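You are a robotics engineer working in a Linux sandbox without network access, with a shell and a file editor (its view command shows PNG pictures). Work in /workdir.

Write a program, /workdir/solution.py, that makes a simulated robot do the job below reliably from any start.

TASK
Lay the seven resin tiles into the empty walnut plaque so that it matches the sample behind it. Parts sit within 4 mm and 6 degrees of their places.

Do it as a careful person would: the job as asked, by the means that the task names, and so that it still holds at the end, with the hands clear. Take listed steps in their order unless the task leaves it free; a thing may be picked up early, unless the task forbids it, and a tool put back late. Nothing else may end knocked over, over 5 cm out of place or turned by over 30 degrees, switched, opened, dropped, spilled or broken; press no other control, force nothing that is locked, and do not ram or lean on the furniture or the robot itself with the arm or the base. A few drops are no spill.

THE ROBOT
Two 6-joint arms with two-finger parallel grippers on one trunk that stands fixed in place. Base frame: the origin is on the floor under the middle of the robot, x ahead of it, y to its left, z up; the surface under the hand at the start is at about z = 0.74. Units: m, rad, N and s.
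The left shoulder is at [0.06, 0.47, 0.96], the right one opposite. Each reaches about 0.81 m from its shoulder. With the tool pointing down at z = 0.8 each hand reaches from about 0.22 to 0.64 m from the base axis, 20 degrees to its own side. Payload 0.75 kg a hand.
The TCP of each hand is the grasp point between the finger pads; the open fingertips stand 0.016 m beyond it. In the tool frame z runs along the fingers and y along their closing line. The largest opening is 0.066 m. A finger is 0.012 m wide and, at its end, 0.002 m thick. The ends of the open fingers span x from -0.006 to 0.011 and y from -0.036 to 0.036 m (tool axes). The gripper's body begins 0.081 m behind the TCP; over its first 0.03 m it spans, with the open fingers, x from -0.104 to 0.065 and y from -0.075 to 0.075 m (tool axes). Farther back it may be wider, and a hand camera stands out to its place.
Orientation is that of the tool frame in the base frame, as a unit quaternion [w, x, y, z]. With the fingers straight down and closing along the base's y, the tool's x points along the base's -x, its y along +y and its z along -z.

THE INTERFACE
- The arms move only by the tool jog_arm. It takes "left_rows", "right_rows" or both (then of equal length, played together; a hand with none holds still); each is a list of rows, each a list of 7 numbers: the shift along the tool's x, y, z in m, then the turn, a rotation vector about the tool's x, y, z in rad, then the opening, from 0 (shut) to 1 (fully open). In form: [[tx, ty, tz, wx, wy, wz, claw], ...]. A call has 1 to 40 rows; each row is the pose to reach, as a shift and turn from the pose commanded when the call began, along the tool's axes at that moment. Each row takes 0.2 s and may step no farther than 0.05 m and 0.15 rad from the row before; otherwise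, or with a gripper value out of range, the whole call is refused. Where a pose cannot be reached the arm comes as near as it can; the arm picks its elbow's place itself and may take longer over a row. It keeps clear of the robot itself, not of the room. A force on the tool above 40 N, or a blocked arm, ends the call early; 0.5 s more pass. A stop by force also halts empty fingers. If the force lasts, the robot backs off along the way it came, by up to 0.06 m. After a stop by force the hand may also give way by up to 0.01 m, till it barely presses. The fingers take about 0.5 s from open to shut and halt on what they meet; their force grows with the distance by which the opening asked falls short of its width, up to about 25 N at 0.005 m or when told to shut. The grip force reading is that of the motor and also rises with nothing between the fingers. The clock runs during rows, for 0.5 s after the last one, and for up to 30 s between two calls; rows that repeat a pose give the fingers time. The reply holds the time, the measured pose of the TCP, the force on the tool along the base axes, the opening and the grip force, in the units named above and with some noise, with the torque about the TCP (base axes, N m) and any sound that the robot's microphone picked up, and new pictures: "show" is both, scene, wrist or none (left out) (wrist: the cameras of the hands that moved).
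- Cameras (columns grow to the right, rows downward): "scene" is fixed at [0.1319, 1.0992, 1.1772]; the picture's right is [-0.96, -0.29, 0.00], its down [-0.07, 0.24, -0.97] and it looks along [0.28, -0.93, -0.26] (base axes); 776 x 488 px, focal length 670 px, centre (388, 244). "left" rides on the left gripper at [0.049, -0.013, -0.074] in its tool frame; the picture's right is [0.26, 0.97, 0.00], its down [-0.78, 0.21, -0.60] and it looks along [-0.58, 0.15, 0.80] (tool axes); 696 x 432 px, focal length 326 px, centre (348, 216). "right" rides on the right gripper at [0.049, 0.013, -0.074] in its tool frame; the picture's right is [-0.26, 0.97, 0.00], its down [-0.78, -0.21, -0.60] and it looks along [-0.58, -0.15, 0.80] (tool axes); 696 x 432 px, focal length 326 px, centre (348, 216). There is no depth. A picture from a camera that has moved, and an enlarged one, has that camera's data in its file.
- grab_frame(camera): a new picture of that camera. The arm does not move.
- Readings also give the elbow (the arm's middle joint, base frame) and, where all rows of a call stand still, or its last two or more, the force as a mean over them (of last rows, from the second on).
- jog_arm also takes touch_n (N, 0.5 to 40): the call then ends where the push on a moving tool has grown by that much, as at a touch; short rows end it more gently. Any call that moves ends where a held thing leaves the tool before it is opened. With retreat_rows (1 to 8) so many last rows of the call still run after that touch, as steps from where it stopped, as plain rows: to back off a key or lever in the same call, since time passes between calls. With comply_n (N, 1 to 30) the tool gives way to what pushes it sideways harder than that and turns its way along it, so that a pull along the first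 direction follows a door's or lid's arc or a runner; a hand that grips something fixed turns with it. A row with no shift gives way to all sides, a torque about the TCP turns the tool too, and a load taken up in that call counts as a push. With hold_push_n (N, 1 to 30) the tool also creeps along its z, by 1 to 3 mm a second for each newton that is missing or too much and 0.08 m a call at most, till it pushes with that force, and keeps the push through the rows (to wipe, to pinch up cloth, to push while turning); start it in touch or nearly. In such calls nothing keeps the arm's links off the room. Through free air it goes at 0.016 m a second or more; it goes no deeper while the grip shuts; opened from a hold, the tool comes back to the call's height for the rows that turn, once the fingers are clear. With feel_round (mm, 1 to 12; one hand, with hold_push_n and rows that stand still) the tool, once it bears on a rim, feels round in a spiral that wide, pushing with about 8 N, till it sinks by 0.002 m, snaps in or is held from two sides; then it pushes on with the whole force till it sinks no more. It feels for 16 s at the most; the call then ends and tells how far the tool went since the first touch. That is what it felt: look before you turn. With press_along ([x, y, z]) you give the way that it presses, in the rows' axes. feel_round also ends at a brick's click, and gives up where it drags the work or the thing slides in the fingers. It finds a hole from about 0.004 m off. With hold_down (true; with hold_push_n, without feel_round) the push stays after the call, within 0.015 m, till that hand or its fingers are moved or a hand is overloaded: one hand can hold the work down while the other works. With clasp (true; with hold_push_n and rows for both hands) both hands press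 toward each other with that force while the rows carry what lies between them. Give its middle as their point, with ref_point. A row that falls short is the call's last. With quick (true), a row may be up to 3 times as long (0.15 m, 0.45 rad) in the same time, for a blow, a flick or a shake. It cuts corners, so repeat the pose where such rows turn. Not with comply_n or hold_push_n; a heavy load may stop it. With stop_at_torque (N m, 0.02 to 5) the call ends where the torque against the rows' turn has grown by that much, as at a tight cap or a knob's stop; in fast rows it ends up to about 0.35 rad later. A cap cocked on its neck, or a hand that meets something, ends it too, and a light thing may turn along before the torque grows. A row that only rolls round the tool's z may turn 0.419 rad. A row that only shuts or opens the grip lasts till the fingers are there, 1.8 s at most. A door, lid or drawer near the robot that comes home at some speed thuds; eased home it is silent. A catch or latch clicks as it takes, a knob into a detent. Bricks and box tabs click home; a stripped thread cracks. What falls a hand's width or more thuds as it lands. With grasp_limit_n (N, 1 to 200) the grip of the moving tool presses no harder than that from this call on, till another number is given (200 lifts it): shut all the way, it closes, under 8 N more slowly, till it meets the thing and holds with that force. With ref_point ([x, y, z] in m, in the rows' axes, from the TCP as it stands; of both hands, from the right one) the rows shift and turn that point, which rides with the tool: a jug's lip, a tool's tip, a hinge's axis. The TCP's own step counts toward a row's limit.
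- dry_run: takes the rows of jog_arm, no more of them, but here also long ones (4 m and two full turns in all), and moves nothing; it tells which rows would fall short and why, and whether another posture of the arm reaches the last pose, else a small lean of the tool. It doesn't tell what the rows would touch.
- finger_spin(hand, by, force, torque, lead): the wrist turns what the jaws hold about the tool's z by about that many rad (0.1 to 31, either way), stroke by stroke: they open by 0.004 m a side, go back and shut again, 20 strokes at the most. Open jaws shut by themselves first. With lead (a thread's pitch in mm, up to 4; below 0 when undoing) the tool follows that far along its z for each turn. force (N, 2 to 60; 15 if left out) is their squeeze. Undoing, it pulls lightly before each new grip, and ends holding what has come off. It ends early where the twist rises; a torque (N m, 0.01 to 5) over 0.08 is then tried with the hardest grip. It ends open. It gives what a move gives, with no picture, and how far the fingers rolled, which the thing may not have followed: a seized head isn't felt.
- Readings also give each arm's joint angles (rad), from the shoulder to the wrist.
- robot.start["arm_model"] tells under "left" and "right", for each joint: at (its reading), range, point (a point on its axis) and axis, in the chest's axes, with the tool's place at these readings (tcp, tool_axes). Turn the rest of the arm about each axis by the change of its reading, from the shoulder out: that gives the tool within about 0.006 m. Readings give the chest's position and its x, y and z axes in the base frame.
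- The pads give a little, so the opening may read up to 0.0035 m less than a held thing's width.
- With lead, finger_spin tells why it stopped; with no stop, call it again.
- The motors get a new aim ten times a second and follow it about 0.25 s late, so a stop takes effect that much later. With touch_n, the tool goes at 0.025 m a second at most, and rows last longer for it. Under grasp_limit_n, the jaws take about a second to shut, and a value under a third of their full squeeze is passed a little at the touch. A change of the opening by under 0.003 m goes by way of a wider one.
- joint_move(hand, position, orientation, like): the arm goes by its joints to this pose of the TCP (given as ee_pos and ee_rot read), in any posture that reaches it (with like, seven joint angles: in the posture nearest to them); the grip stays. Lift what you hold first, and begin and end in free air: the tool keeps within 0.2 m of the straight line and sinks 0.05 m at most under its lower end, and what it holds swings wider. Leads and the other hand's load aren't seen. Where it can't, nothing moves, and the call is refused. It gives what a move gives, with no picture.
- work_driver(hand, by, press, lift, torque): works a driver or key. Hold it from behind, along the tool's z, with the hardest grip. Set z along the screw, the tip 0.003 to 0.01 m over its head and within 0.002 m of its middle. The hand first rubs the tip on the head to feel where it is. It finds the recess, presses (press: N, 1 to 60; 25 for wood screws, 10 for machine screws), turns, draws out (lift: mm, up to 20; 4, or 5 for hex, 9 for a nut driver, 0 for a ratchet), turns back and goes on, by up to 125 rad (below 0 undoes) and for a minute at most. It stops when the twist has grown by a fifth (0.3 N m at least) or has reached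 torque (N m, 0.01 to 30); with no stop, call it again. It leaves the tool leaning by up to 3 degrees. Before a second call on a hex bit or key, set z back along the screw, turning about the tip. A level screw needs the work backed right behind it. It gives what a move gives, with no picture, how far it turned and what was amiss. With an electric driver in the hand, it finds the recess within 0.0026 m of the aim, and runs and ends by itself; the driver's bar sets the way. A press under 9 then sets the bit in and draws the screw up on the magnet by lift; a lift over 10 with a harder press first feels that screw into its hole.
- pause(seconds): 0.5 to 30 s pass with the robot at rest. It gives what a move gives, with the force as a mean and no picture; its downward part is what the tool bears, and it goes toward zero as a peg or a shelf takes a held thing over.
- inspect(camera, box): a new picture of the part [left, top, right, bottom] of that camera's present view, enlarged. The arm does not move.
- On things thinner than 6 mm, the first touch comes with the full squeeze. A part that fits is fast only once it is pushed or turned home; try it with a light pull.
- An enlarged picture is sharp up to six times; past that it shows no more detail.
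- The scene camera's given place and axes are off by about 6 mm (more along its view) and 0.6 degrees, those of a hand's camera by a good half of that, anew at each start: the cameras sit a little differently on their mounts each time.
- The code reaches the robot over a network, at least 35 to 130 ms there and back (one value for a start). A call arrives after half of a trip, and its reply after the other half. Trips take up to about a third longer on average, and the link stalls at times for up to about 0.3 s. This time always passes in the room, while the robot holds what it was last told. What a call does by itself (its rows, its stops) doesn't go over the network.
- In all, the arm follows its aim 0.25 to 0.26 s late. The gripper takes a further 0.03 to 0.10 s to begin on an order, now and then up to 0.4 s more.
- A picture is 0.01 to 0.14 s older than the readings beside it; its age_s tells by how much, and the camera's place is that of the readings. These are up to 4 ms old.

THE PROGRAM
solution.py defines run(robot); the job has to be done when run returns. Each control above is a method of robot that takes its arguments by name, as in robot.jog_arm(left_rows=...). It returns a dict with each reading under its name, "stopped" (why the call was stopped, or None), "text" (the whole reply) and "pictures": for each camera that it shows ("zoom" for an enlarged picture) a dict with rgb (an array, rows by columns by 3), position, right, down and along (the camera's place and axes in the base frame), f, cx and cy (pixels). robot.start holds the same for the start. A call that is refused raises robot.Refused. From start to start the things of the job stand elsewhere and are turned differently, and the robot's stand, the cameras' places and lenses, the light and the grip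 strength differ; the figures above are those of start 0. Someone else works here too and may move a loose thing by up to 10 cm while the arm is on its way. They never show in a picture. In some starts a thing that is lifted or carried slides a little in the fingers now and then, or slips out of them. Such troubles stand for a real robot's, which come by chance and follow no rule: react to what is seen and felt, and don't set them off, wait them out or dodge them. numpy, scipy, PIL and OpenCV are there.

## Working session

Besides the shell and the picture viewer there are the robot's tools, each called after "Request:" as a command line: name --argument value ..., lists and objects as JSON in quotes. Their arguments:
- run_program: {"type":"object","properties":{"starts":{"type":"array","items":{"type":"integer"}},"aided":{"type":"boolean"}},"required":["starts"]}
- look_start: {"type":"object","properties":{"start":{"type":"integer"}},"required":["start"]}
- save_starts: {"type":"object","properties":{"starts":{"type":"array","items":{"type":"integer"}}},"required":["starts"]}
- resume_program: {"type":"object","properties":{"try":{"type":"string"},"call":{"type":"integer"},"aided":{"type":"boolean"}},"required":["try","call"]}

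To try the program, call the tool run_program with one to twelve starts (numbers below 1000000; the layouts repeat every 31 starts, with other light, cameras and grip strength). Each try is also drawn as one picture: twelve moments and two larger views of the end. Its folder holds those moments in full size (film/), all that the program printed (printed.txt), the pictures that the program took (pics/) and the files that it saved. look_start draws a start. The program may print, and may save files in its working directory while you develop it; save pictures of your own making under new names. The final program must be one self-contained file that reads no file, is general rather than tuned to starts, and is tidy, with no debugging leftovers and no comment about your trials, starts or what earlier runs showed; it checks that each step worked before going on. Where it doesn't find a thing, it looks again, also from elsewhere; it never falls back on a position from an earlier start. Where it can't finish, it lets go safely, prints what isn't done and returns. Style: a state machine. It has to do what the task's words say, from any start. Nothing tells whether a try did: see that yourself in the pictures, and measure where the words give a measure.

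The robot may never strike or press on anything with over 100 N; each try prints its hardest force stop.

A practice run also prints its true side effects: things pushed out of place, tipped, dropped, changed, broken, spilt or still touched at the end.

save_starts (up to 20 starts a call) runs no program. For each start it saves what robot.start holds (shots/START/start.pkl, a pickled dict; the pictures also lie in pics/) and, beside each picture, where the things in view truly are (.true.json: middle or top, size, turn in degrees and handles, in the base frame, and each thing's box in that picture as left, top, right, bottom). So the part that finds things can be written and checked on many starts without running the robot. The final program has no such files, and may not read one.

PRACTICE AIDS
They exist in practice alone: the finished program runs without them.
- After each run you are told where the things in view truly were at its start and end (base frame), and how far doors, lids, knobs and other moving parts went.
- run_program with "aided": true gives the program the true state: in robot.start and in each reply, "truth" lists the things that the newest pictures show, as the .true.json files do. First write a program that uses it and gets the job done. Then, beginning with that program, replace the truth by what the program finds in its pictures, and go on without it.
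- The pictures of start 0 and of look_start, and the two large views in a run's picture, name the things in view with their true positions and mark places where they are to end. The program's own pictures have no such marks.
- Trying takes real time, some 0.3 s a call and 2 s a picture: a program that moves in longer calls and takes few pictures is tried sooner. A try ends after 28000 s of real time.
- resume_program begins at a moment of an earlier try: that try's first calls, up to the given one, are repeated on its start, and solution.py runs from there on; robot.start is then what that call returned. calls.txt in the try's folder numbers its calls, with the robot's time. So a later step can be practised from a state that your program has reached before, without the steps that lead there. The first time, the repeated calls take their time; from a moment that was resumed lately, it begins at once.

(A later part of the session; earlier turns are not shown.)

Request:
run_program --starts '[322,323,324,325,326,327,328,329,330,331]'

```text
start 322: the program ran to its end; ended at 787 s after 333 calls; force stops 0; side effects: none; picture: runs/025_start322/film.png
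truly, at the start (base frame, m): green inlay tile middle [0.458, 0.239, 0.758], turned -60.0 degrees; pink inlay tile middle [0.486, 0.339, 0.758], turned -165.0 degrees; orange inlay tile middle [0.577, 0.213, 0.758], turned 25.0 degrees; white inlay tile middle [0.594, 0.353, 0.758], turned -6.0 degrees; teal inlay tile middle [0.468, -0.155, 0.758], turned -170.0 degrees; purple inlay tile middle [0.503, -0.269, 0.758], turned -40.0 degrees; blue inlay tile middle [0.604, -0.17, 0.758], turned -49.0 degrees; empty walnut plaque middle [0.532, 0.04, 0.758], turned -90.0 degrees; inlay work board middle [0.672, 0.04, 0.748], turned -90.0 degrees
truly, at the end (base frame, m): green inlay tile middle [0.561, -0.014, 0.771], turned -90.0 degrees; pink inlay tile middle [0.503, 0.029, 0.771], turned -90.0 degrees; orange inlay tile middle [0.511, -0.02, 0.771], turned -90.0 degrees; white inlay tile middle [0.532, 0.037, 0.771], turned -90.0 degrees; teal inlay tile middle [0.555, 0.096, 0.771], turned -90.0 degrees; purple inlay tile middle [0.561, 0.034, 0.771], turned -90.0 degrees; blue inlay tile middle [0.509, 0.096, 0.771], turned -90.0 degrees
A move ended early: stopped in row 8 (right hand): the held thing left the tool; the commanded pose is now the measured one
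All seven tiles are in place.

start 323: the program ran to its end; ended at 595 s after 252 calls; force stops 0; side effects: none; picture: runs/025_start323/film.png
truly, at the start (base frame, m): green inlay tile middle [0.468, 0.123, 0.758], turned -96.0 degrees; pink inlay tile middle [0.478, 0.266, 0.758], turned 4.0 degrees; orange inlay tile middle [0.57, 0.143, 0.758], turned -25.0 degrees; white inlay tile middle [0.598, 0.233, 0.758], turned -50.0 degrees; teal inlay tile middle [0.468, -0.255, 0.758], turned -170.0 degrees; purple inlay tile middle [0.42, -0.455, 0.749], turned 180.0 degrees; blue inlay tile middle [0.581, -0.267, 0.758], turned -136.0 degrees; empty walnut plaque middle [0.532, -0.06, 0.758], turned -90.0 degrees; inlay work board middle [0.672, -0.06, 0.748], turned -90.0 degrees
truly, at the end (base frame, m): green inlay tile middle [0.561, -0.112, 0.771], turned -90.0 degrees; pink inlay tile middle [0.503, -0.07, 0.771], turned -90.0 degrees; orange inlay tile middle [0.51, -0.12, 0.771], turned -90.0 degrees; white inlay tile middle [0.533, -0.064, 0.771], turned -90.0 degrees; teal inlay tile middle [0.555, -0.004, 0.771], turned -90.0 degrees; purple inlay tile middle [0.561, -0.063, 0.771], turned -90.0 degrees; blue inlay tile middle [0.509, -0.004, 0.771], turned -90.0 degrees
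All seven tiles are in place.

start 324: the program ran to its end; ended at 882 s after 351 calls; force stops 0; side effects: none; picture: runs/025_start324/film.png
truly, at the start (base frame, m): green inlay tile middle [0.458, 0.189, 0.758], turned -60.0 degrees; pink inlay tile middle [0.486, 0.289, 0.758], turned -165.0 degrees; orange inlay tile middle [0.57, 0.193, 0.758], turned -25.0 degrees; white inlay tile middle [0.598, 0.283, 0.758], turned -50.0 degrees; teal inlay tile middle [0.468, -0.205, 0.758], turned -170.0 degrees; purple inlay tile middle [0.49, -0.347, 0.758], turned 14.0 degrees; blue inlay tile middle [0.575, -0.177, 0.758], turned 35.0 degrees; empty walnut plaque middle [0.532, -0.01, 0.758], turned -90.0 degrees
truly, at the end (base frame, m): green inlay tile middle [0.559, -0.063, 0.771], turned -89.0 degrees; pink inlay tile middle [0.504, -0.02, 0.771], turned -90.0 degrees; orange inlay tile middle [0.511, -0.07, 0.771], turned -90.0 degrees; white inlay tile middle [0.533, -0.013, 0.771], turned -90.0 degrees; teal inlay tile middle [0.555, 0.046, 0.771], turned -91.0 degrees; purple inlay tile middle [0.562, -0.014, 0.771], turned -90.0 degrees; blue inlay tile middle [0.509, 0.046, 0.771], turned -90.0 degrees
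A move ended early: stopped in row 16 (right hand): the held thing left the tool; the commanded pose is now the measured one
A move ended early: stopped in row 8 (right hand): the held thing left the tool; the commanded pose is now the measured one
All seven tiles are in place.

start 325: the program ran to its end; ended at 616 s after 258 calls; force stops 0; side effects: none; picture: runs/025_start325/film.png
truly, at the start (base frame, m): green inlay tile middle [0.458, 0.139, 0.758], turned -60.0 degrees; pink inlay tile middle [0.486, 0.239, 0.758], turned -165.0 degrees; orange inlay tile middle [0.574, 0.111, 0.758], turned 140.0 degrees; white inlay tile middle [0.583, 0.224, 0.758], turned -175.0 degrees; teal inlay tile middle [0.468, -0.255, 0.758], turned -170.0 degrees; purple inlay tile middle [0.497, -0.395, 0.758], turned 2.0 degrees; blue inlay tile middle [0.582, -0.261, 0.758], turned 134.0 degrees; empty walnut plaque middle [0.532, -0.06, 0.758], turned -90.0 degrees; inlay work board middle [0.672, -0.06, 0.748], turned -90.0 degrees; finished sample middle [0.772, -0.06, 0.846], turned -90.0 degrees
truly, at the end (base frame, m): green inlay tile middle [0.561, -0.113, 0.771], turned -90.0 degrees; pink inlay tile middle [0.504, -0.07, 0.771], turned -90.0 degrees; orange inlay tile middle [0.511, -0.119, 0.771], turned -90.0 degrees; white inlay tile middle [0.534, -0.062, 0.771], turned -90.0 degrees; teal inlay tile middle [0.556, -0.004, 0.771], turned -90.0 degrees; purple inlay tile middle [0.561, -0.062, 0.771], turned -90.0 degrees; blue inlay tile middle [0.51, -0.004, 0.771], turned -90.0 degrees
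All seven tiles are in place.

start 326: the program ran to its end; ended at 643 s after 274 calls; force stops 1, the hardest at 40 N; side effects: none; picture: runs/025_start326/film.png
truly, at the start (base frame, m): green inlay tile middle [0.458, 0.189, 0.758], turned -60.0 degrees; pink inlay tile middle [0.486, 0.289, 0.758], turned -165.0 degrees; orange inlay tile middle [0.57, 0.193, 0.758], turned -25.0 degrees; white inlay tile middle [0.598, 0.283, 0.758], turned -50.0 degrees; teal inlay tile middle [0.468, -0.205, 0.758], turned -170.0 degrees; purple inlay tile middle [0.512, -0.387, 0.757], turned 119.0 degrees; blue inlay tile middle [0.587, -0.219, 0.758], turned -55.0 degrees; empty walnut plaque middle [0.532, -0.01, 0.758], turned -90.0 degrees; inlay work board middle [0.672, -0.01, 0.748], turned -90.0 degrees
truly, at the end (base frame, m): green inlay tile middle [0.562, -0.063, 0.771], turned -90.0 degrees; pink inlay tile middle [0.505, -0.019, 0.771], turned -91.0 degrees; orange inlay tile middle [0.512, -0.069, 0.771], turned -90.0 degrees; white inlay tile middle [0.534, -0.012, 0.771], turned -90.0 degrees; teal inlay tile middle [0.556, 0.047, 0.771], turned -90.0 degrees; purple inlay tile middle [0.562, -0.012, 0.771], turned -90.0 degrees; blue inlay tile middle [0.511, 0.047, 0.771], turned -90.0 degrees
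A move ended early: stopped in row 12 (right hand): the force on the tool passed its limit at 40 N (the readings are from after the stop); the commanded pose is now the measured one
All seven tiles are in place.

start 327: the program ran to its end; ended at 705 s after 284 calls; force stops 0; side effects: none; picture: runs/025_start327/film.png
truly, at the start (base frame, m): green inlay tile middle [0.458, 0.189, 0.758], turned -60.0 degrees; pink inlay tile middle [0.486, 0.289, 0.758], turned -165.0 degrees; orange inlay tile middle [0.57, 0.193, 0.758], turned -25.0 degrees; white inlay tile middle [0.596, 0.295, 0.758], turned -156.0 degrees; teal inlay tile middle [0.468, -0.205, 0.758], turned -170.0 degrees; purple inlay tile middle [0.51, -0.351, 0.758], turned -109.0 degrees; blue inlay tile middle [0.588, -0.208, 0.758], turned -144.0 degrees; empty walnut plaque middle [0.532, -0.01, 0.758], turned -90.0 degrees; inlay work board middle [0.672, -0.01, 0.748], turned -90.0 degrees
truly, at the end (base frame, m): green inlay tile middle [0.56, -0.063, 0.771], turned -90.0 degrees; pink inlay tile middle [0.503, -0.02, 0.771], turned -90.0 degrees; orange inlay tile middle [0.67, 0.044, 0.758], turned 2.0 degrees; white inlay tile middle [0.532, -0.016, 0.771], turned -90.0 degrees; teal inlay tile middle [0.554, 0.046, 0.771], turned -90.0 degrees; purple inlay tile middle [0.561, -0.013, 0.771], turned -90.0 degrees; blue inlay tile middle [0.508, 0.046, 0.771], turned -90.0 degrees
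A move ended early: stopped in row 9 (left hand): the held thing left the tool; the commanded pose is now the measured one
A move ended early: stopped in row 8 (left hand): the held thing left the tool; the commanded pose is now the measured one
Not in place: orange.

start 328: the program ran to its end; ended at 661 s after 279 calls; force stops 0; side effects: none; picture: runs/025_start328/film.png
truly, at the start (base frame, m): green inlay tile middle [0.458, 0.189, 0.758], turned -60.0 degrees; pink inlay tile middle [0.486, 0.289, 0.758], turned -165.0 degrees; orange inlay tile middle [0.57, 0.193, 0.758], turned -25.0 degrees; white inlay tile middle [0.598, 0.283, 0.758], turned -50.0 degrees; teal inlay tile middle [0.468, -0.205, 0.758], turned -170.0 degrees; purple inlay tile middle [0.503, -0.32, 0.758], turned -40.0 degrees; blue inlay tile middle [0.587, -0.219, 0.758], turned -55.0 degrees; empty walnut plaque middle [0.532, -0.01, 0.758], turned -90.0 degrees
truly, at the end (base frame, m): green inlay tile middle [0.56, -0.063, 0.771], turned -89.0 degrees; pink inlay tile middle [0.504, -0.02, 0.771], turned -90.0 degrees; orange inlay tile middle [0.51, -0.07, 0.771], turned -90.0 degrees; white inlay tile middle [0.533, -0.013, 0.771], turned -90.0 degrees; teal inlay tile middle [0.555, 0.046, 0.771], turned -90.0 degrees; purple inlay tile middle [0.561, -0.014, 0.771], turned -90.0 degrees; blue inlay tile middle [0.508, 0.046, 0.771], turned -90.0 degrees
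All seven tiles are in place.

start 329: the program ran to its end; ended at 653 s after 271 calls; force stops 0; side effects: none; picture: runs/025_start329/film.png
truly, at the start (base frame, m): green inlay tile middle [0.458, 0.239, 0.758], turned -60.0 degrees; pink inlay tile middle [0.486, 0.339, 0.758], turned -165.0 degrees; orange inlay tile middle [0.57, 0.228, 0.758], turned -40.0 degrees; white inlay tile middle [0.585, 0.356, 0.758], turned 53.0 degrees; teal inlay tile middle [0.468, -0.155, 0.758], turned -170.0 degrees; purple inlay tile middle [0.504, -0.31, 0.758], turned -171.0 degrees; blue inlay tile middle [0.587, -0.169, 0.758], turned -55.0 degrees; empty walnut plaque middle [0.532, 0.04, 0.758], turned -90.0 degrees
truly, at the end (base frame, m): green inlay tile middle [0.561, -0.014, 0.771], turned -90.0 degrees; pink inlay tile middle [0.503, 0.032, 0.771], turned -90.0 degrees; orange inlay tile middle [0.51, -0.019, 0.771], turned -90.0 degrees; white inlay tile middle [0.531, 0.037, 0.771], turned -90.0 degrees; teal inlay tile middle [0.555, 0.096, 0.771], turned -90.0 degrees; purple inlay tile middle [0.561, 0.035, 0.771], turned -90.0 degrees; blue inlay tile middle [0.509, 0.096, 0.771], turned -90.0 degrees
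All seven tiles are in place.

start 330: the program ran to its end; ended at 670 s after 291 calls; force stops 0; side effects: none; picture: runs/025_start330/film.png
truly, at the start (base frame, m): green inlay tile middle [0.458, 0.189, 0.758], turned -60.0 degrees; pink inlay tile middle [0.457, 0.309, 0.758], turned 109.0 degrees; orange inlay tile middle [0.57, 0.193, 0.758], turned -25.0 degrees; white inlay tile middle [0.598, 0.283, 0.758], turned -50.0 degrees; teal inlay tile middle [0.468, -0.205, 0.758], turned -170.0 degrees; purple inlay tile middle [0.503, -0.34, 0.758], turned 48.0 degrees; blue inlay tile middle [0.588, -0.203, 0.758], turned -60.0 degrees; empty walnut plaque middle [0.532, -0.01, 0.758], turned -90.0 degrees
truly, at the end (base frame, m): green inlay tile middle [0.559, -0.063, 0.771], turned -89.0 degrees; pink inlay tile middle [0.504, -0.02, 0.771], turned -90.0 degrees; orange inlay tile middle [0.511, -0.069, 0.771], turned -90.0 degrees; white inlay tile middle [0.534, -0.013, 0.771], turned -90.0 degrees; teal inlay tile middle [0.555, 0.046, 0.771], turned -90.0 degrees; purple inlay tile middle [0.561, -0.014, 0.771], turned -90.0 degrees; blue inlay tile middle [0.509, 0.046, 0.771], turned -90.0 degrees
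All seven tiles are in place.

start 331: the program ran to its end; ended at 924 s after 372 calls; force stops 4, the hardest at 40 N; side effects: none; picture: runs/025_start331/film.png
truly, at the start (base frame, m): green inlay tile middle [0.458, 0.239, 0.758], turned -60.0 degrees; pink inlay tile middle [0.486, 0.339, 0.758], turned -165.0 degrees; orange inlay tile middle [0.57, 0.243, 0.758], turned -25.0 degrees; white inlay tile middle [0.598, 0.333, 0.758], turned -50.0 degrees; teal inlay tile middle [0.468, -0.155, 0.758], turned -170.0 degrees; purple inlay tile middle [0.503, -0.27, 0.758], turned -40.0 degrees; blue inlay tile middle [0.593, -0.137, 0.758], turned 57.0 degrees; empty walnut plaque middle [0.532, 0.04, 0.758], turned -90.0 degrees
truly, at the end (base frame, m): green inlay tile middle [0.562, -0.014, 0.771], turned -90.0 degrees; pink inlay tile middle [0.505, 0.031, 0.771], turned -91.0 degrees; orange inlay tile middle [0.512, -0.02, 0.771], turned -90.0 degrees; white inlay tile middle [0.534, 0.036, 0.771], turned -90.0 degrees; teal inlay tile middle [0.556, 0.096, 0.771], turned -90.0 degrees; purple inlay tile middle [0.562, 0.035, 0.771], turned -90.0 degrees; blue inlay tile middle [0.509, 0.096, 0.771], turned -90.0 degrees
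A move ended early: stopped in row 15 (right hand): the force on the tool passed its limit at 40 N (the readings are from after the stop); the commanded pose is now the measured one
A move ended early: stopped in row 14 (right hand): the force on the tool passed its limit at 40 N (the readings are from after the stop); the commanded pose is now the measured one
A move ended early: stopped in row 15 (right hand): the force on the tool passed its limit at 40 N (the readings are from after the stop); the commanded pose is now the measured one
A move ended early: stopped in row 8 (left hand): the force on the tool passed its limit at 40 N (the readings are from after the stop); the commanded pose is now the measured one
All seven tiles are in place.
```

View /workdir/runs/025_start327/film.png

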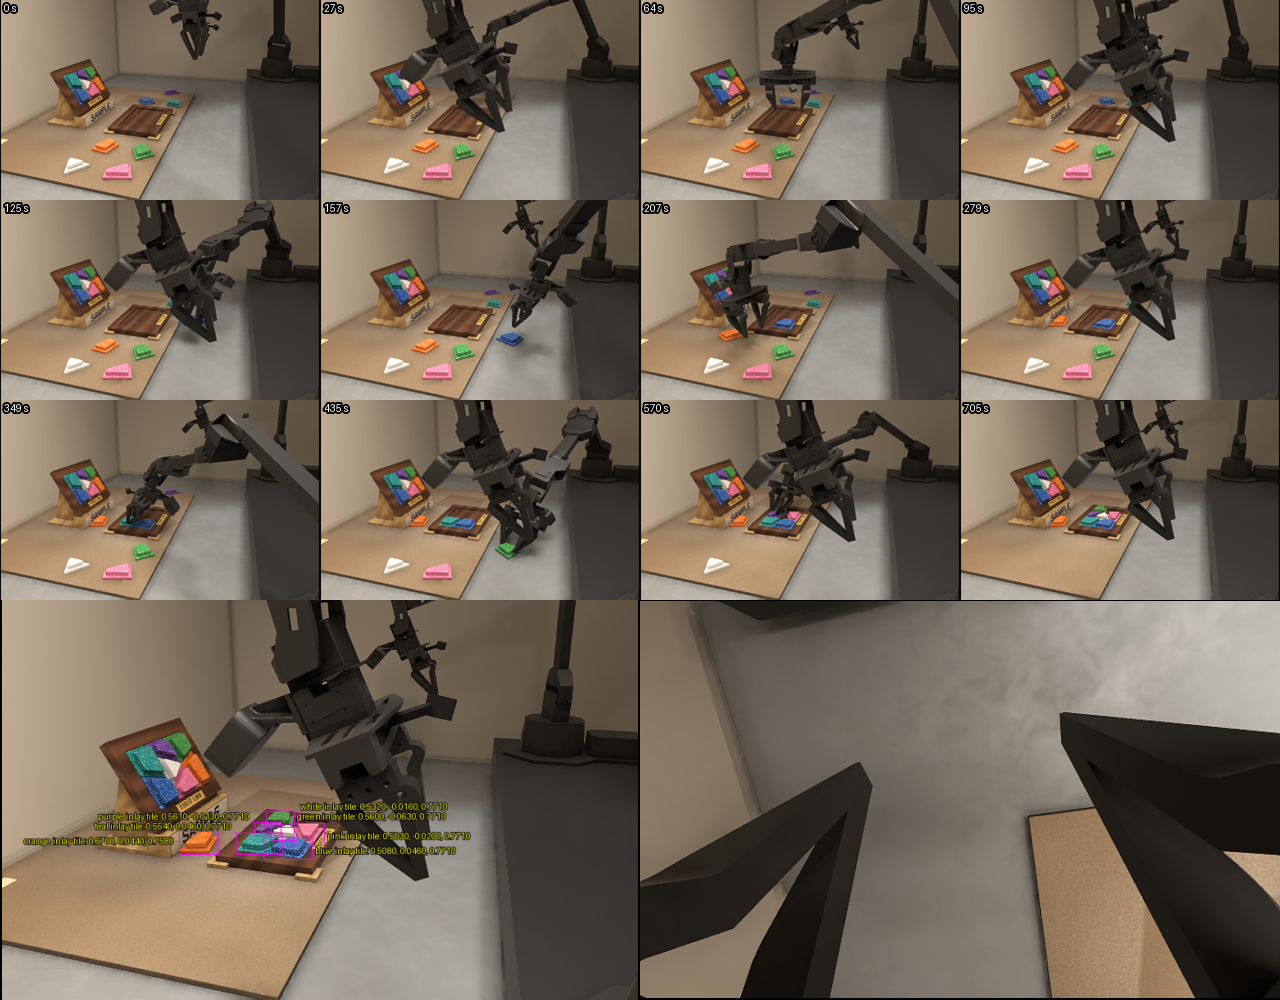

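```bash
cd /workdir; sed -n 260,760p solution.py
```

```text
@dataclass
class Match:
    """A shape laid over pictures."""
    pose: np.ndarray
    information: np.ndarray = None      # how tightly the pictures pin the pose, in the shape's frame
    pieces: int = 0                     # edge pieces that should show
    support: float = 0.0                # the share of them that do

    @property
    def merit(self):
        return self.support * self.pieces / (self.pieces + 4)


class View:
    """One picture of a hand's camera, and the camera's pose."""

    def __init__(self, picture, pose, grey=(0, 0, 0)):
        self.rgb, self.pose, self.focal, self.grey = picture["rgb"], pose, picture["f"], np.array(grey)
        self.centre = np.array([picture["cx"], picture["cy"]]) - 0.5
        self.levels = self.rgb.astype(np.float32)
        self.free = np.zeros(self.rgb.shape[:2], np.uint8)
        self.free[3:-3, 3:-3] = 1

    def mask_fingers(self, tips, gap):
        hidden = np.zeros_like(self.free)
        for hull, side in itertools.product(FINGER_HULLS, (-1, 1)):
            pixels = self.project(moved(tips, (hull + (0, gap / 2, 0)) * (1, side, 1)))
            cv2.fillConvexPoly(hidden, cv2.convexHull(pixels.round().astype(np.int32)), 1)
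        self.free[cv2.dilate(hidden, np.ones((7, 7))) > 0] = 0

    def project(self, points):
        local = (points - self.pose[:3, 3]) @ self.pose[:3, :3]
        return self.centre + self.focal * local[..., :2] / np.maximum(local[..., 2:], MM)

    def rays(self, pixels):
        local = np.concatenate([(pixels - self.centre) / self.focal, np.ones_like(pixels[..., :1])], -1)
        return unit(local) @ self.pose[:3, :3].T

    def slid(self, pose, z):
        """The pose moved along its line of sight to this height."""
        sight = pose[:3, 3] - self.pose[:3, 3]
        return shifted(pose, (z - pose[2, 3]) * sight / sight[2])

    def is_free(self, pixels):
        spots = np.clip(pixels.round(), 0, np.array(self.free.shape[::-1]) - 1).astype(int)
        return self.free[spots[..., 1], spots[..., 0]] > 0

    def colours(self, pixels):
        spots = pixels.astype(np.float32).reshape(len(pixels), -1, 2)
        levels = cv2.remap(self.levels, spots, None, cv2.INTER_LINEAR, borderMode=cv2.BORDER_REPLICATE)
        return levels.reshape(*pixels.shape[:-1], 3)

    def chroma(self, pixels):
        """Colours as complex numbers, with the hue as their angle and the saturation as their size."""
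        red, green, blue = np.moveaxis(np.log((self.colours(pixels) + 8) / (self.grey + 8)), -1, 0)
        return (red - green) / np.sqrt(2) + 1j * (red + green - 2 * blue) / np.sqrt(6)

    def sees(self, points, others):
        """Whether the points are in the picture, with nothing in front of them."""
        pixels = self.project(points)
        clear = self.is_free(pixels)
        depth = np.linalg.norm(points - self.pose[:3, 3], axis=-1)
        for shape, pose in others:
            clear[clear] = self.meet(pixels[clear], shape, pose)[0] > depth[clear] - 2 * MM
        return clear

    def meet(self, pixels, shape, pose):
        back = inverse(pose)
        return cast(moved(back, self.pose[:3, 3]), self.rays(pixels) @ pose[:3, :3], shape.solids)

    def visible_edges(self, shape, pose, others):
        """The edge pieces that should show, each with the side (+1, -1, 0: none) on which the shape ends."""
        points = moved(pose, shape.edges)
        ends = self.project(points)
        across = unit((ends[:, 1] - ends[:, 0])[:, ::-1] * (1, -1))
        around = ends[:, :, None] + np.array([-3, 3])[:, None] * across[:, None, None]
        beside = ends.mean(1)[:, None] + np.array([-2.5, -0.2, 0.2, 2.5])[:, None] * across[:, None]
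        depth = np.linalg.norm(points - self.pose[:3, 3], axis=2)
        keep = self.is_free(around).all((1, 2))
        distance, face = self.meet(beside, shape, pose)
        side = (face[:, 2] < 0).astype(int) - (face[:, 1] < 0)
        keep &= distance[:, 1:3].min(1) > depth.mean(1) - 2 * MM
        clear = face[:, [0, 3]] == face[:, [1, 2]]
        if any(shape.tint):
            clear |= side[:, None] == (1, -1)
        keep &= clear.all(1)
        for other, other_pose in others:
            keep[keep] = (self.meet(around[keep], other, other_pose)[0] > depth[keep, :, None] - 2 * MM).all((1, 2))
        return np.flatnonzero(keep), side[keep]

    def edge_candidates(self, edges, side, tint, pose, radius):
        """The strongest steps in colour across each edge piece: their offsets in pixels, and strengths."""
        ends = self.project(moved(pose, edges))
        across = unit((ends[:, 1] - ends[:, 0])[:, ::-1] * (1, -1))
        offsets = np.arange(-2 * radius - 4, 2 * radius + 5) / 2
        along = ends[:, :1] + np.linspace(0, 1, 7)[:, None] * (ends[:, 1:] - ends[:, :1])
        pixels = along[:, None] + offsets[:, None, None] * across[:, None, None]
        profile = np.sort(self.colours(pixels), axis=2)[:, :, 1:5].mean(2)
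        level = gaussian_filter1d(profile, 6, axis=1, mode="nearest")
        slope = 2 * gaussian_filter1d(profile, 1.4, axis=1, order=1, mode="nearest")
        size = contrast(slope)
        relative = slope / (level + 25)
        step = contrast(relative)
        strength = step ** 2 / (step ** 2 + 0.025 ** 2)
        if any(tint):
            fall = -side[:, None] * (relative @ tint)
            strength *= np.where(side[:, None] == 0, 0.6, 0.35 + 0.65 * np.clip(fall / 0.03, 0, 1))
        before, here, after = size[:, :-2], size[:, 1:-1], size[:, 2:]
        peak = (here > before) & (here >= after) & self.is_free(pixels[:, 1:-1, 3])
        places = offsets[1:-1] + 0.25 * peak * (after - before) / np.maximum(2 * here - before - after, 1e-6)
        strength = strength[:, 1:-1] * peak
        best = np.argsort(-strength, axis=1)[:, :9]
        strength = np.take_along_axis(strength, best, 1)
        strength[:, 3 + radius // 6:] = 0
        return np.take_along_axis(places, best, 1), strength

    def edge_motion(self, edges, pose):
        """Pixels that each edge piece moves across itself for a small motion of its shape."""
        ends = self.project(moved(pose, edges))
        across = unit((ends[:, 1] - ends[:, 0])[:, ::-1] * (1, -1))
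        middle = moved(pose, edges.mean(1))
        pull = np.stack([((self.project(middle + 1e-5 * axis) - self.project(middle)) * across).sum(1) / 1e-5
                         for axis in pose[:3, :3].T], 1)
        return np.c_[pull, np.cross(edges.mean(1), pull)]

    def evidence(self, shape, pose, covariance, others, widest):
        """For each edge piece that should show: how it moves, the steps near it, and what it could score."""
        seen, side = self.visible_edges(shape, pose, others)
        if len(seen) < 6:
            return None
        motion = self.edge_motion(shape.edges[seen], pose)
        doubt = np.sqrt(((motion @ covariance) * motion).sum(1))
        radius = int(np.clip(3 * doubt.mean() + 2, 4, widest))
        places, strength = self.edge_candidates(shape.edges[seen], side, shape.tint, pose, radius)
        return motion, doubt, places, strength, np.where((side == 0) & any(shape.tint), 0.6, 1)


def fit(views, shape, guess, covariance, others=(), starts=48):
    """Find the pose near `guess` at which the shape's edges lie on edges of the pictures."""
    pose, stiffness = guess, inverse(covariance)
    scatter = np.random.default_rng(0).normal(size=(starts, 6)) @ np.linalg.cholesky(covariance).T
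    scatter[0] = 0
    for widest in (40, 8, 4):
        evidence = list(filter(None, (view.evidence(shape, pose, covariance, others, widest) for view in views)))
        if not evidence:
            return Match(guess)
        motion, doubt, places, strength, full = map(np.concatenate, zip(*evidence))
        used = max(strength.any(0).sum(), 1)
        places, strength = places[:, :used], strength[:, :used]
        radius = np.clip(3 * doubt.mean() + 2, 4, widest)
        noise = 0.6 + 0.15 * MM * np.linalg.norm(motion[:, :3], axis=1)
        so_far = as_vector(inverse(guess) @ pose)
        trials = scatter * min(1.2, radius / (2.5 * doubt.mean()))
        for blur in np.geomspace(max(radius / 4, 1.2), 1, 7):
            miss = (places - (trials @ motion.T)[:, :, None]) / (blur * noise[:, None])
            vote = strength * np.exp(-0.5 * miss ** 2)
            vote /= (vote.sum(2, keepdims=True) + 0.2) * blur * noise[:, None] ** 2
            information = (motion.T * vote.sum(2)[:, None]) @ motion
            drive = (vote * places).sum(2) @ motion - stiffness @ so_far
            trials = np.linalg.solve(information + stiffness, drive[:, :, None])[:, :, 0]
        miss = (places - (trials @ motion.T)[:, :, None]) / noise[:, None]
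        score = (strength * np.exp(-0.5 * miss ** 2)).max(2).sum(1)
        best = np.argmax(score - 0.3 * (((trials + so_far) @ stiffness) * (trials + so_far)).sum(1))
        pose = pose @ nudge(trials[best])
    return Match(pose, information[best], len(full), score[best] / full.sum())


def refit(views, shape, guess, narrow, wide, others=(), rate=lambda match: match.merit):
    """Fit with little doubt and with much, and believe the second only if it rates clearly better."""
    near, far = fit(views, shape, guess, narrow, others), fit(views, shape, guess, wide, others, starts=200)
    return far if rate(far) > rate(near) + 0.06 / np.sqrt(len(views)) else near


# ---------------------------------------------------------------- the arms

JOINT_AXES = np.eye(3)[[2, 1, 1, 2, 1, 2]]
LINKS = np.array([(0, 0, 0), (0.05955, 0, 0.3), (0, 0, 0.3), (0, 0, 0), (0, 0, 0), (0, 0, 0.1998)])
JOINT_LOW = np.array([-3.0, -1.75, 0.1, -1.5, 0.2, -3.0])
JOINT_HIGH = np.array([3.0, 1.21, 3.05, 1.5, 2.17, 3.0])
REACH = 0.601                   # shoulder to wrist
EASY_REACH = 0.56               # farther out, the joints' friction reads as a large force
MASSES = ((1, 0.8, (0.02, 0, 0.2)), (2, 0.75, (0, 0, 0.19)), (5, 0.9, (-0.005, 0, 0.09)))   # link, kg, centre
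DROOP = np.array([0, 2.8, 2.0, 14, 8, 0]) * 1e-3            # rad that a joint gives per N m of weight
STICTION = np.array([4.5, 14.5, 9, 2, 2, 5.5]) * 1e-3       # rad by which a joint trails its command
TIPS = frame((3 * MM, 0, 16 * MM))                          # the middle between the fingertips, from the TCP
FULL_GAP = 66 * MM


class Interrupted(Exception):
    """The robot ended a move early."""


def pointing(position, heading, lean):
    """A fingertip pose: the camera's side faces `heading`, and the hand leans back from it by `lean`."""
    return flat(*position, heading + np.pi) @ frame(turn=(0, np.pi + lean, 0))


def heading_of(tips):
    return np.arctan2(tips[0, 1], -tips[1, 1])


class Arm:
    """One arm: its kinematics, the errors of its readings, and moves that allow for droop and friction."""

    # Joint offsets, bending under load, the stand's pose, the hand's pose.
    ERROR_SPREAD = np.array([15, 15, 15, 40, 30, 35, 0, 0.7, 1.5, 5, 5, 0,
                             3, 3, 3, 4, 4, 3, 0.6, 0.6, 0.6, 4, 4, 4]) * 1e-3

    def __init__(self, robot, side):
        self.robot, self.side = robot, side
        self.sign = 1 if side == "left" else -1
        self.shoulder = np.array([0.06, 0.47 * self.sign, 0.96])
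        self.errors = np.zeros(len(self.ERROR_SPREAD))
        self.doubt = np.diag(self.ERROR_SPREAD ** 2)
        self.bias, self.stiction = np.zeros(6), STICTION.copy()
        self.opening = FULL_GAP
        self.grey = np.zeros(3)
        self.read(robot.start)
        self.command = self.tcp
        picture = robot.start["pictures"][side]
        axes = Rotation.from_matrix(np.transpose([picture["right"], picture["down"], picture["along"]]))
        self.mount = inverse(self.tcp @ TIPS) @ frame(picture["position"], axes.as_rotvec())

    def links(self, joints):
        """The frame of each link, and the TCP's."""
        poses, pose = [], frame(self.shoulder)
        for axis, angle, link in zip(JOINT_AXES, joints, LINKS):
            poses.append(pose @ frame(turn=axis * angle))
            pose = shifted(poses[-1], poses[-1][:3, :3] @ link)
        return np.array(poses), pose

    def jacobian(self, joints, point):
        poses = self.links(joints)[0]
        axes = np.einsum("jab,jb->ja", poses[:, :3, :3], JOINT_AXES)
        return np.c_[np.cross(axes, point - poses[:, :3, 3]), axes].T

    def loads(self, joints):
        """The torque that the arm's weight puts on each joint."""
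        poses = self.links(joints)[0]
        return sum(-9.81 * mass * self.jacobian(joints, moved(poses[link], centre))[2] * (np.arange(6) <= link)
                   for link, mass, centre in MASSES)

    def solve(self, tcp):
        """Joint angles for TCP poses, drawn in to what the arm reaches, and the reach that they ask for."""
        wrist = tcp[..., :3, 3] - tcp[..., :3, :3] @ LINKS[5] - self.shoulder
        upper, fore, crook = np.linalg.norm(LINKS[1]), LINKS[2, 2], np.arctan2(LINKS[1, 0], LINKS[1, 2])
        reach = np.linalg.norm(wrist, axis=-1)
        span = np.minimum(reach, REACH)
        bend = np.arccos((span ** 2 - upper ** 2 - fore ** 2) / (2 * upper * fore))
        waist = np.arctan2(wrist[..., 1], wrist[..., 0])
        lift = np.arccos(wrist[..., 2] / span) - np.arctan2(fore * np.sin(bend), upper + fore * np.cos(bend))
        undo = Rotation.from_euler("ZY", np.c_[waist.ravel(), (lift + bend).ravel()]).inv()
        rest = undo.as_matrix().reshape(*waist.shape, 3, 3) @ tcp[..., :3, :3]
        return np.stack([waist, lift - crook, bend + crook, np.arctan2(rest[..., 1, 2], rest[..., 0, 2]),
                         tilt_of(rest), np.arctan2(rest[..., 2, 1], -rest[..., 2, 0])], -1), reach

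    def tips_at(self, joints):
        """Where the fingertips truly are at these joint readings."""
        offset, bending, stand, hand = self.errors.reshape(4, 6)
        return nudge(stand) @ self.links(joints + offset + bending * self.loads(joints))[1] @ TIPS @ nudge(hand)

    def nominal(self, tips):
        """The TCP's pose, as seen from the arm's own stand, for a pose of the fingertips."""
        stand, hand = self.errors.reshape(4, 6)[2:]
        return inverse(nudge(stand)) @ tips @ inverse(TIPS @ nudge(hand))

    def joints_for(self, tips):
        """The joint readings at which the fingertips truly have this pose."""
        offset, bending = self.errors.reshape(4, 6)[:2]
        joints = self.solve(self.nominal(tips))[0]
        return joints - offset - bending * self.loads(joints)

    def vantage(self, point, turn=0.0, lean=15 * DEG, distance=0.27):
        """A pose from which the camera sees a point between the open fingers; `turn` is from straight outward."""
        way = point - self.shoulder
        heading = np.arctan2(way[1], way[0]) + np.pi + self.sign * turn
        sight = self.mount[:3, 3] + distance * np.array([-0.66, 0.12 * self.sign, 0.74])
        for lean in np.linspace(lean, -20 * DEG if np.cos(turn) > 0 else 45 * DEG, 8):
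            pose = pointing(point, heading, lean) @ frame(-sight)
            if self.solve(self.nominal(pose))[1] < REACH - 10 * MM:
                break
        return pose

    def view(self, points=None):
        """What the hand's camera sees now; with points, the part around them, enlarged."""
        if self.picture is None:
            self.send([self.command], look=True)
        view = View(self.picture, self.tips @ self.mount, self.grey)
        if points is not None:
            pixels = np.clip(view.project(points), 0, view.free.shape[::-1]).astype(int)
            if np.ptp(pixels, axis=0).min() > 40:
                reply = self.robot.inspect(camera=self.side, box=np.r_[pixels.min(0), pixels.max(0)].tolist())
                view = View(reply["pictures"]["zoom"], view.pose, self.grey)
        view.mask_fingers(self.tips, self.gap)
        return view

    def find_fingers(self):
        """Over the bare table: measure where the camera sits from the fingertips, and its colour cast."""
        self.grey = np.median(self.view().rgb[100:240, 300:400], (0, 1))
        match = fit([View(self.picture, self.mount)], finger_shape(self.gap), np.eye(4), spread(4, 4, 0.3, 0.3),
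                    starts=300)
        if match.support > 0.85:
            self.mount = inverse(match.pose) @ self.mount
        return match.support > 0.85

    def anchor(self, plaque):
        """Begin a calibration that takes the plaque's pose as exact, and the stand's as that much less certain."""
        self.doubt = np.diag(self.ERROR_SPREAD ** 2)
        self.loosen(plaque, spread(15, 0, 0, 3))

    def loosen(self, plaque, covariance):
        """Allow for the plaque having moved by about that much."""
        self.doubt[12:18, 12:18] += carried_over(plaque, covariance)

    def calibrate(self, view, plaque, others=(), match=None):
        """Update the errors, and the view's pose, from how the plaque shows (a Kalman filter's step)."""
        turns = self.jacobian(self.joints, np.zeros(3))
        effect = np.c_[turns, turns * self.loads(self.joints), np.eye(6), adjoint(self.tips)]
        effect = -adjoint(inverse(plaque)) @ effect
        self.doubt += np.diag((0.01 * self.ERROR_SPREAD) ** 2)
        expected = effect @ self.doubt @ effect.T + spread(0.25, 0.25, 0.12, 0.1)
        match = match or fit([view], PLAQUE, plaque, 2 * expected, others, starts=100)
        if match.support < 0.65 or match.pieces < (12 if np.trace(expected[:3, :3]) < (2 * MM) ** 2 else 50):
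            return False
        gain = self.doubt @ effect.T @ inverse(expected)
        self.errors += gain @ as_vector(inverse(plaque) @ match.pose)
        self.doubt -= gain @ (expected - inverse(inverse(expected) + match.information / 2)) @ gain.T
        view.pose = self.tips @ self.mount
        return True

    @property
    def tips(self):
        return self.tips_at(self.joints)

    def read(self, reply):
        """Take in a reply; the TCP's reading refines the coarser joint angles."""
        self.gap = reply[f"{self.side}_finger_gap"]
        self.picture = reply.get("pictures", {}).get(self.side)
        turn = Rotation.from_quat(np.roll(reply[f"{self.side}_ee_rot"], -1)).as_rotvec()
        self.tcp = frame(reply[f"{self.side}_ee_pos"], turn)
        joints = np.delete(reply[f"{self.side}_joint angles"], 2) * np.where(JOINT_AXES[:, 2], -self.sign, 1)
        tcp = self.links(joints)[1]
        weights = np.array([3, 3, 3, 0.7, 0.7, 0.7])
        miss = np.r_[self.tcp[:3, 3] - tcp[:3, 3], as_vector(self.tcp @ inverse(tcp))[3:]] * weights
        slope = self.jacobian(joints, tcp[:3, 3]) * weights[:, None]
        self.joints = joints + np.linalg.solve(slope.T @ slope + np.eye(6), slope.T @ miss)

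    def reset(self, tips):
        """Go to a pose by the joints, which also makes the robot's commanded pose known."""
        tcp = tips @ inverse(TIPS)
        joints = self.solve(tcp)[0]
        self.command = self.links(joints)[1]
        self.bias[:] = 0
        self.read(self.robot.joint_move(
            hand=self.side, position=self.command[:3, 3].tolist(),
            orientation=np.roll(Rotation.from_matrix(self.command[:3, :3]).as_quat(), 1).tolist(),
            like=np.insert(joints * np.where(JOINT_AXES[:, 2], -self.sign, 1), 2, 0).tolist()))

    def line(self, start, end, step):
        """Poses along a line, turning about the vertical the way that the wrist allows, and never at full stretch."""
        change = self.joints_for(end) - self.joints_for(start)
        swing = heading_of(end) - heading_of(start)
        swing += 2 * np.pi * np.round((change[0] - change[5] - swing) / (2 * np.pi))
        rest = as_vector(inverse(start) @ flat(0, 0, 0, -swing) @ end)[3:]
        way = end[:3, 3] - start[:3, 3]
        count = int(max(np.linalg.norm(way) / step, np.hypot(swing, np.linalg.norm(rest)) / 0.11)) + 1
        parts = np.linspace(0, 1, count + 1)
        poses = np.array([flat(0, 0, 0, part * swing) @ start @ frame(turn=part * rest) for part in parts])
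        poses[:, :3, 3] = start[:3, 3] + np.outer(parts, way)
        joints, reach = self.solve(self.nominal(poses))
        excess = np.maximum(reach - np.maximum(np.linspace(reach[0], reach[-1], count + 1), EASY_REACH), 0)
        poses[:, :2, 3] -= excess[:, None] * np.c_[np.cos(joints[:, 0]), np.sin(joints[:, 0])]
        return poses[1:]

    def move(self, *goals, step=30 * MM, look=False, free=True):
        """Take the fingertips through these poses, leading each joint by what droop and friction cost it.

        What a move through free air misses by is allowed for in the next ones.
        """
        poses = [pose for a, b in zip((self.tips, *goals), goals) for pose in self.line(a, b, step)]
        path = np.array([self.joints] + [self.joints_for(pose) for pose in poses])
        ways = np.clip(np.diff(path, axis=0) / 5e-4, -1, 1)
        easing = path[-1] + np.outer((0.3, 0.08, 0, 0), path[-2] - path[-1])
        aims = [joints - self.bias - DROOP * self.loads(joints) + self.stiction * way
                for joints, way in zip([*path[:-1], *easing], [ways[0], *ways, *[ways[-1]] * 3])]
        aims = [self.solve(self.links(np.clip(aim, JOINT_LOW, JOINT_HIGH))[1])[0] for aim in aims]
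        self.send([self.links(aim)[1] for aim in aims], look)
        if free:
            miss = np.clip(self.joints - path[-1], -0.01, 0.01)
            self.bias = np.clip(self.bias + 0.55 * miss, -0.025, 0.025)
            self.stiction = np.clip(self.stiction - 0.2 * miss * ways[-1], 0.5 * STICTION, 1.5 * STICTION)

    def settle(self, goal, across=0.6 * MM, up=1.2 * MM, tries=5):
        """Repeat a move till the readings agree with it."""
        for _ in range(tries):
            miss = self.tips[:3, 3] - goal[:3, 3]
            if np.hypot(*miss[:2]) < across and abs(miss[2]) < up and angle_between(goal, self.tips) < 20 * across:
                return True
            self.move(goal, step=10 * MM)
        return False

    def relax(self):
        """Stop pressing on anything, without moving."""
        self.send([self.links(self.joints - self.bias - DROOP * self.loads(self.joints))[1]], False)

    def grip(self, opening, look=False):
        self.opening = np.clip(opening, 0, FULL_GAP)
        self.send([self.command] * 2, look)

    def send(self, commands, look):
        """Play TCP poses as rows, with no step too long for a row."""
        queue, last = [], self.command
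        for command in commands:
            change = as_vector(inverse(last) @ command)
            count = int(max(np.linalg.norm(change[:3]) / 0.048, np.linalg.norm(change[3:]) / 0.125)) + 1
            queue += [last @ nudge(change * part / count) for part in range(1, count + 1)]
            last = command
        while queue:
            batch, queue = queue[:16], queue[16:]
            rows = [[*as_vector(inverse(self.command) @ pose).tolist(), float(self.opening / FULL_GAP)]
                    for pose in batch]
            reply = self.robot.jog_arm(**{f"{self.side}_rows": rows}, show="wrist" if look and not queue else "none")
            self.command = batch[-1]
            self.read(reply)
            if reply["stopped"] or "out of reach" in reply["text"]:
                self.command = self.tcp
                raise Interrupted(reply["stopped"] or "out of reach")


# ---------------------------------------------------------------- tiles, grips and routes

GRIP_HEIGHT = 11 * MM
LEANS = np.r_[-48:39:6, 39] * DEG
# Points on the back of a shut finger, and the hand's outermost corners, in the fingertips' frame.
FINGER_BACK = np.array([(x + flare * length, 2 + 0.44 * length, -length) for length in (0, 4, 8, 12, 16, 22, 30)
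                        for x, flare in ((-5, -0.36), (0, 0), (5, 0.2))]) * MM
HAND_CORNERS = np.array([(x, side * y, z) for side in (-1, 1) for x, y, z in (
    (15, 65, -50), (-25, 65, -50), (62, 75, -97), (62, 25, -97), (-40, 75, -97), (-107, 25, -115),
    (45, 45, -240))]) * MM
BODY_FRONT, BODY_TOP = 0.225, 0.86      # the hands keep out of this room over the robot's stand
SEARCH_GRID = grid(np.arange(0.2, 0.8, 4 * MM), np.arange(-0.75, 0.75, 4 * MM), BOARD_Z + 8 * MM)
OUTLINE_GRID = grid(*[np.linspace(-0.8, 0.8, 30)] * 2, 0)[..., :2]


@dataclass
class Grip:
    pose: np.ndarray            # the fingertips in the tile's frame
    width: float
    cost: float
    stance: np.ndarray = None   # to right a tile: how it is set on an edge, so that it sinks down face up


def pinches(polygon):
    """Ways to pinch a rounded polygon: one finger flat on a side, the other on the side or corner across from it.

    Each is the point between the fingers, a heading along the side, the width, and how poor the hold is.
    """
    outline = ring(polygon, 0, 0.5 * MM, 0)[:, 0, :2]
    for start, end, normal in zip(polygon[2::3], np.roll(polygon, -1, 0)[2::3], normals(polygon)[2::3]):
        along = unit(end - start)
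        places, depths = (outline - start) @ along, (start - outline) @ normal

        def width(place, half):
            return depths[abs(places - place) < half].max()

        def fault(place):
            wedge = max((width(spot, 5.5 * MM) - width(spot, 3.5 * MM)) / (2 * MM)
                        for spot in place + np.array([-2, 2]) * MM)
            skew = abs(width(place + 4 * MM, MM) - width(place - 4 * MM, MM)) / (8 * MM)
            overhang = max(6 * MM - min(place, np.linalg.norm(end - start) - place), 0)
            return (4 * wedge ** 2 + 0.2 * skew + (abs(place - places.mean()) / (15 * MM)) ** 2
                    + overhang / (8 * MM) + max(width(place, 5 * MM) - 48 * MM, 0) / (8 * MM))

        first, last = max(2 * MM, places.min() + 4 * MM), min(np.linalg.norm(end - start) - MM, places.max() - 4 * MM)
        place = min(np.arange(first, last, 0.5 * MM), key=fault)
        span = width(place, 5 * MM)
        for way in (along, -along) if span < FULL_GAP - 8 * MM else ():
            yield start + place * along - span / 2 * normal, np.arctan2(way[1], way[0]), span, fault(place)


def strain(lean):
    """What a lean of the hand costs; toward the camera's side it spoils the view."""
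    return (lean / (50 * DEG if lean > 0 else 20 * DEG)) ** 2


class Tile:
    def __init__(self, name):
        middle, foot, block, self.shape = tile_geometry(name)
        self.name, self.hue, self.saturation = name, *PATTERN[name][2:]
        self.corners = at_height(foot, 0)
        self.hull = np.vstack([self.corners, at_height(foot, FOOT_HEIGHT), at_height(block, TILE_HEIGHT)])
        self.sides = unit(np.roll(self.corners, -1, 0) - self.corners)
        self.look_alikes = [flat(0, 0, 0, yaw * DEG) for yaw in ((0, 120, 240) if len(foot) == 3 else (0,))]
        self.overturned = [self.tipped(side, tilt * DEG) for side in self.sides for tilt in (85, 122)]
        self.overturned.append(self.tipped(self.sides[0], np.pi))
        self.grips = [Grip(pointing((*point, GRIP_HEIGHT), heading, lean), width, fault + strain(lean))
                      for point, heading, width, fault in pinches(block) for lean in LEANS]
        self.righting_grips = [*self.foot_grips(foot), *self.face_grips()]
        self.place = flat(*middle, SEAT_Z - RIM_Z)  # in the plaque's frame
```

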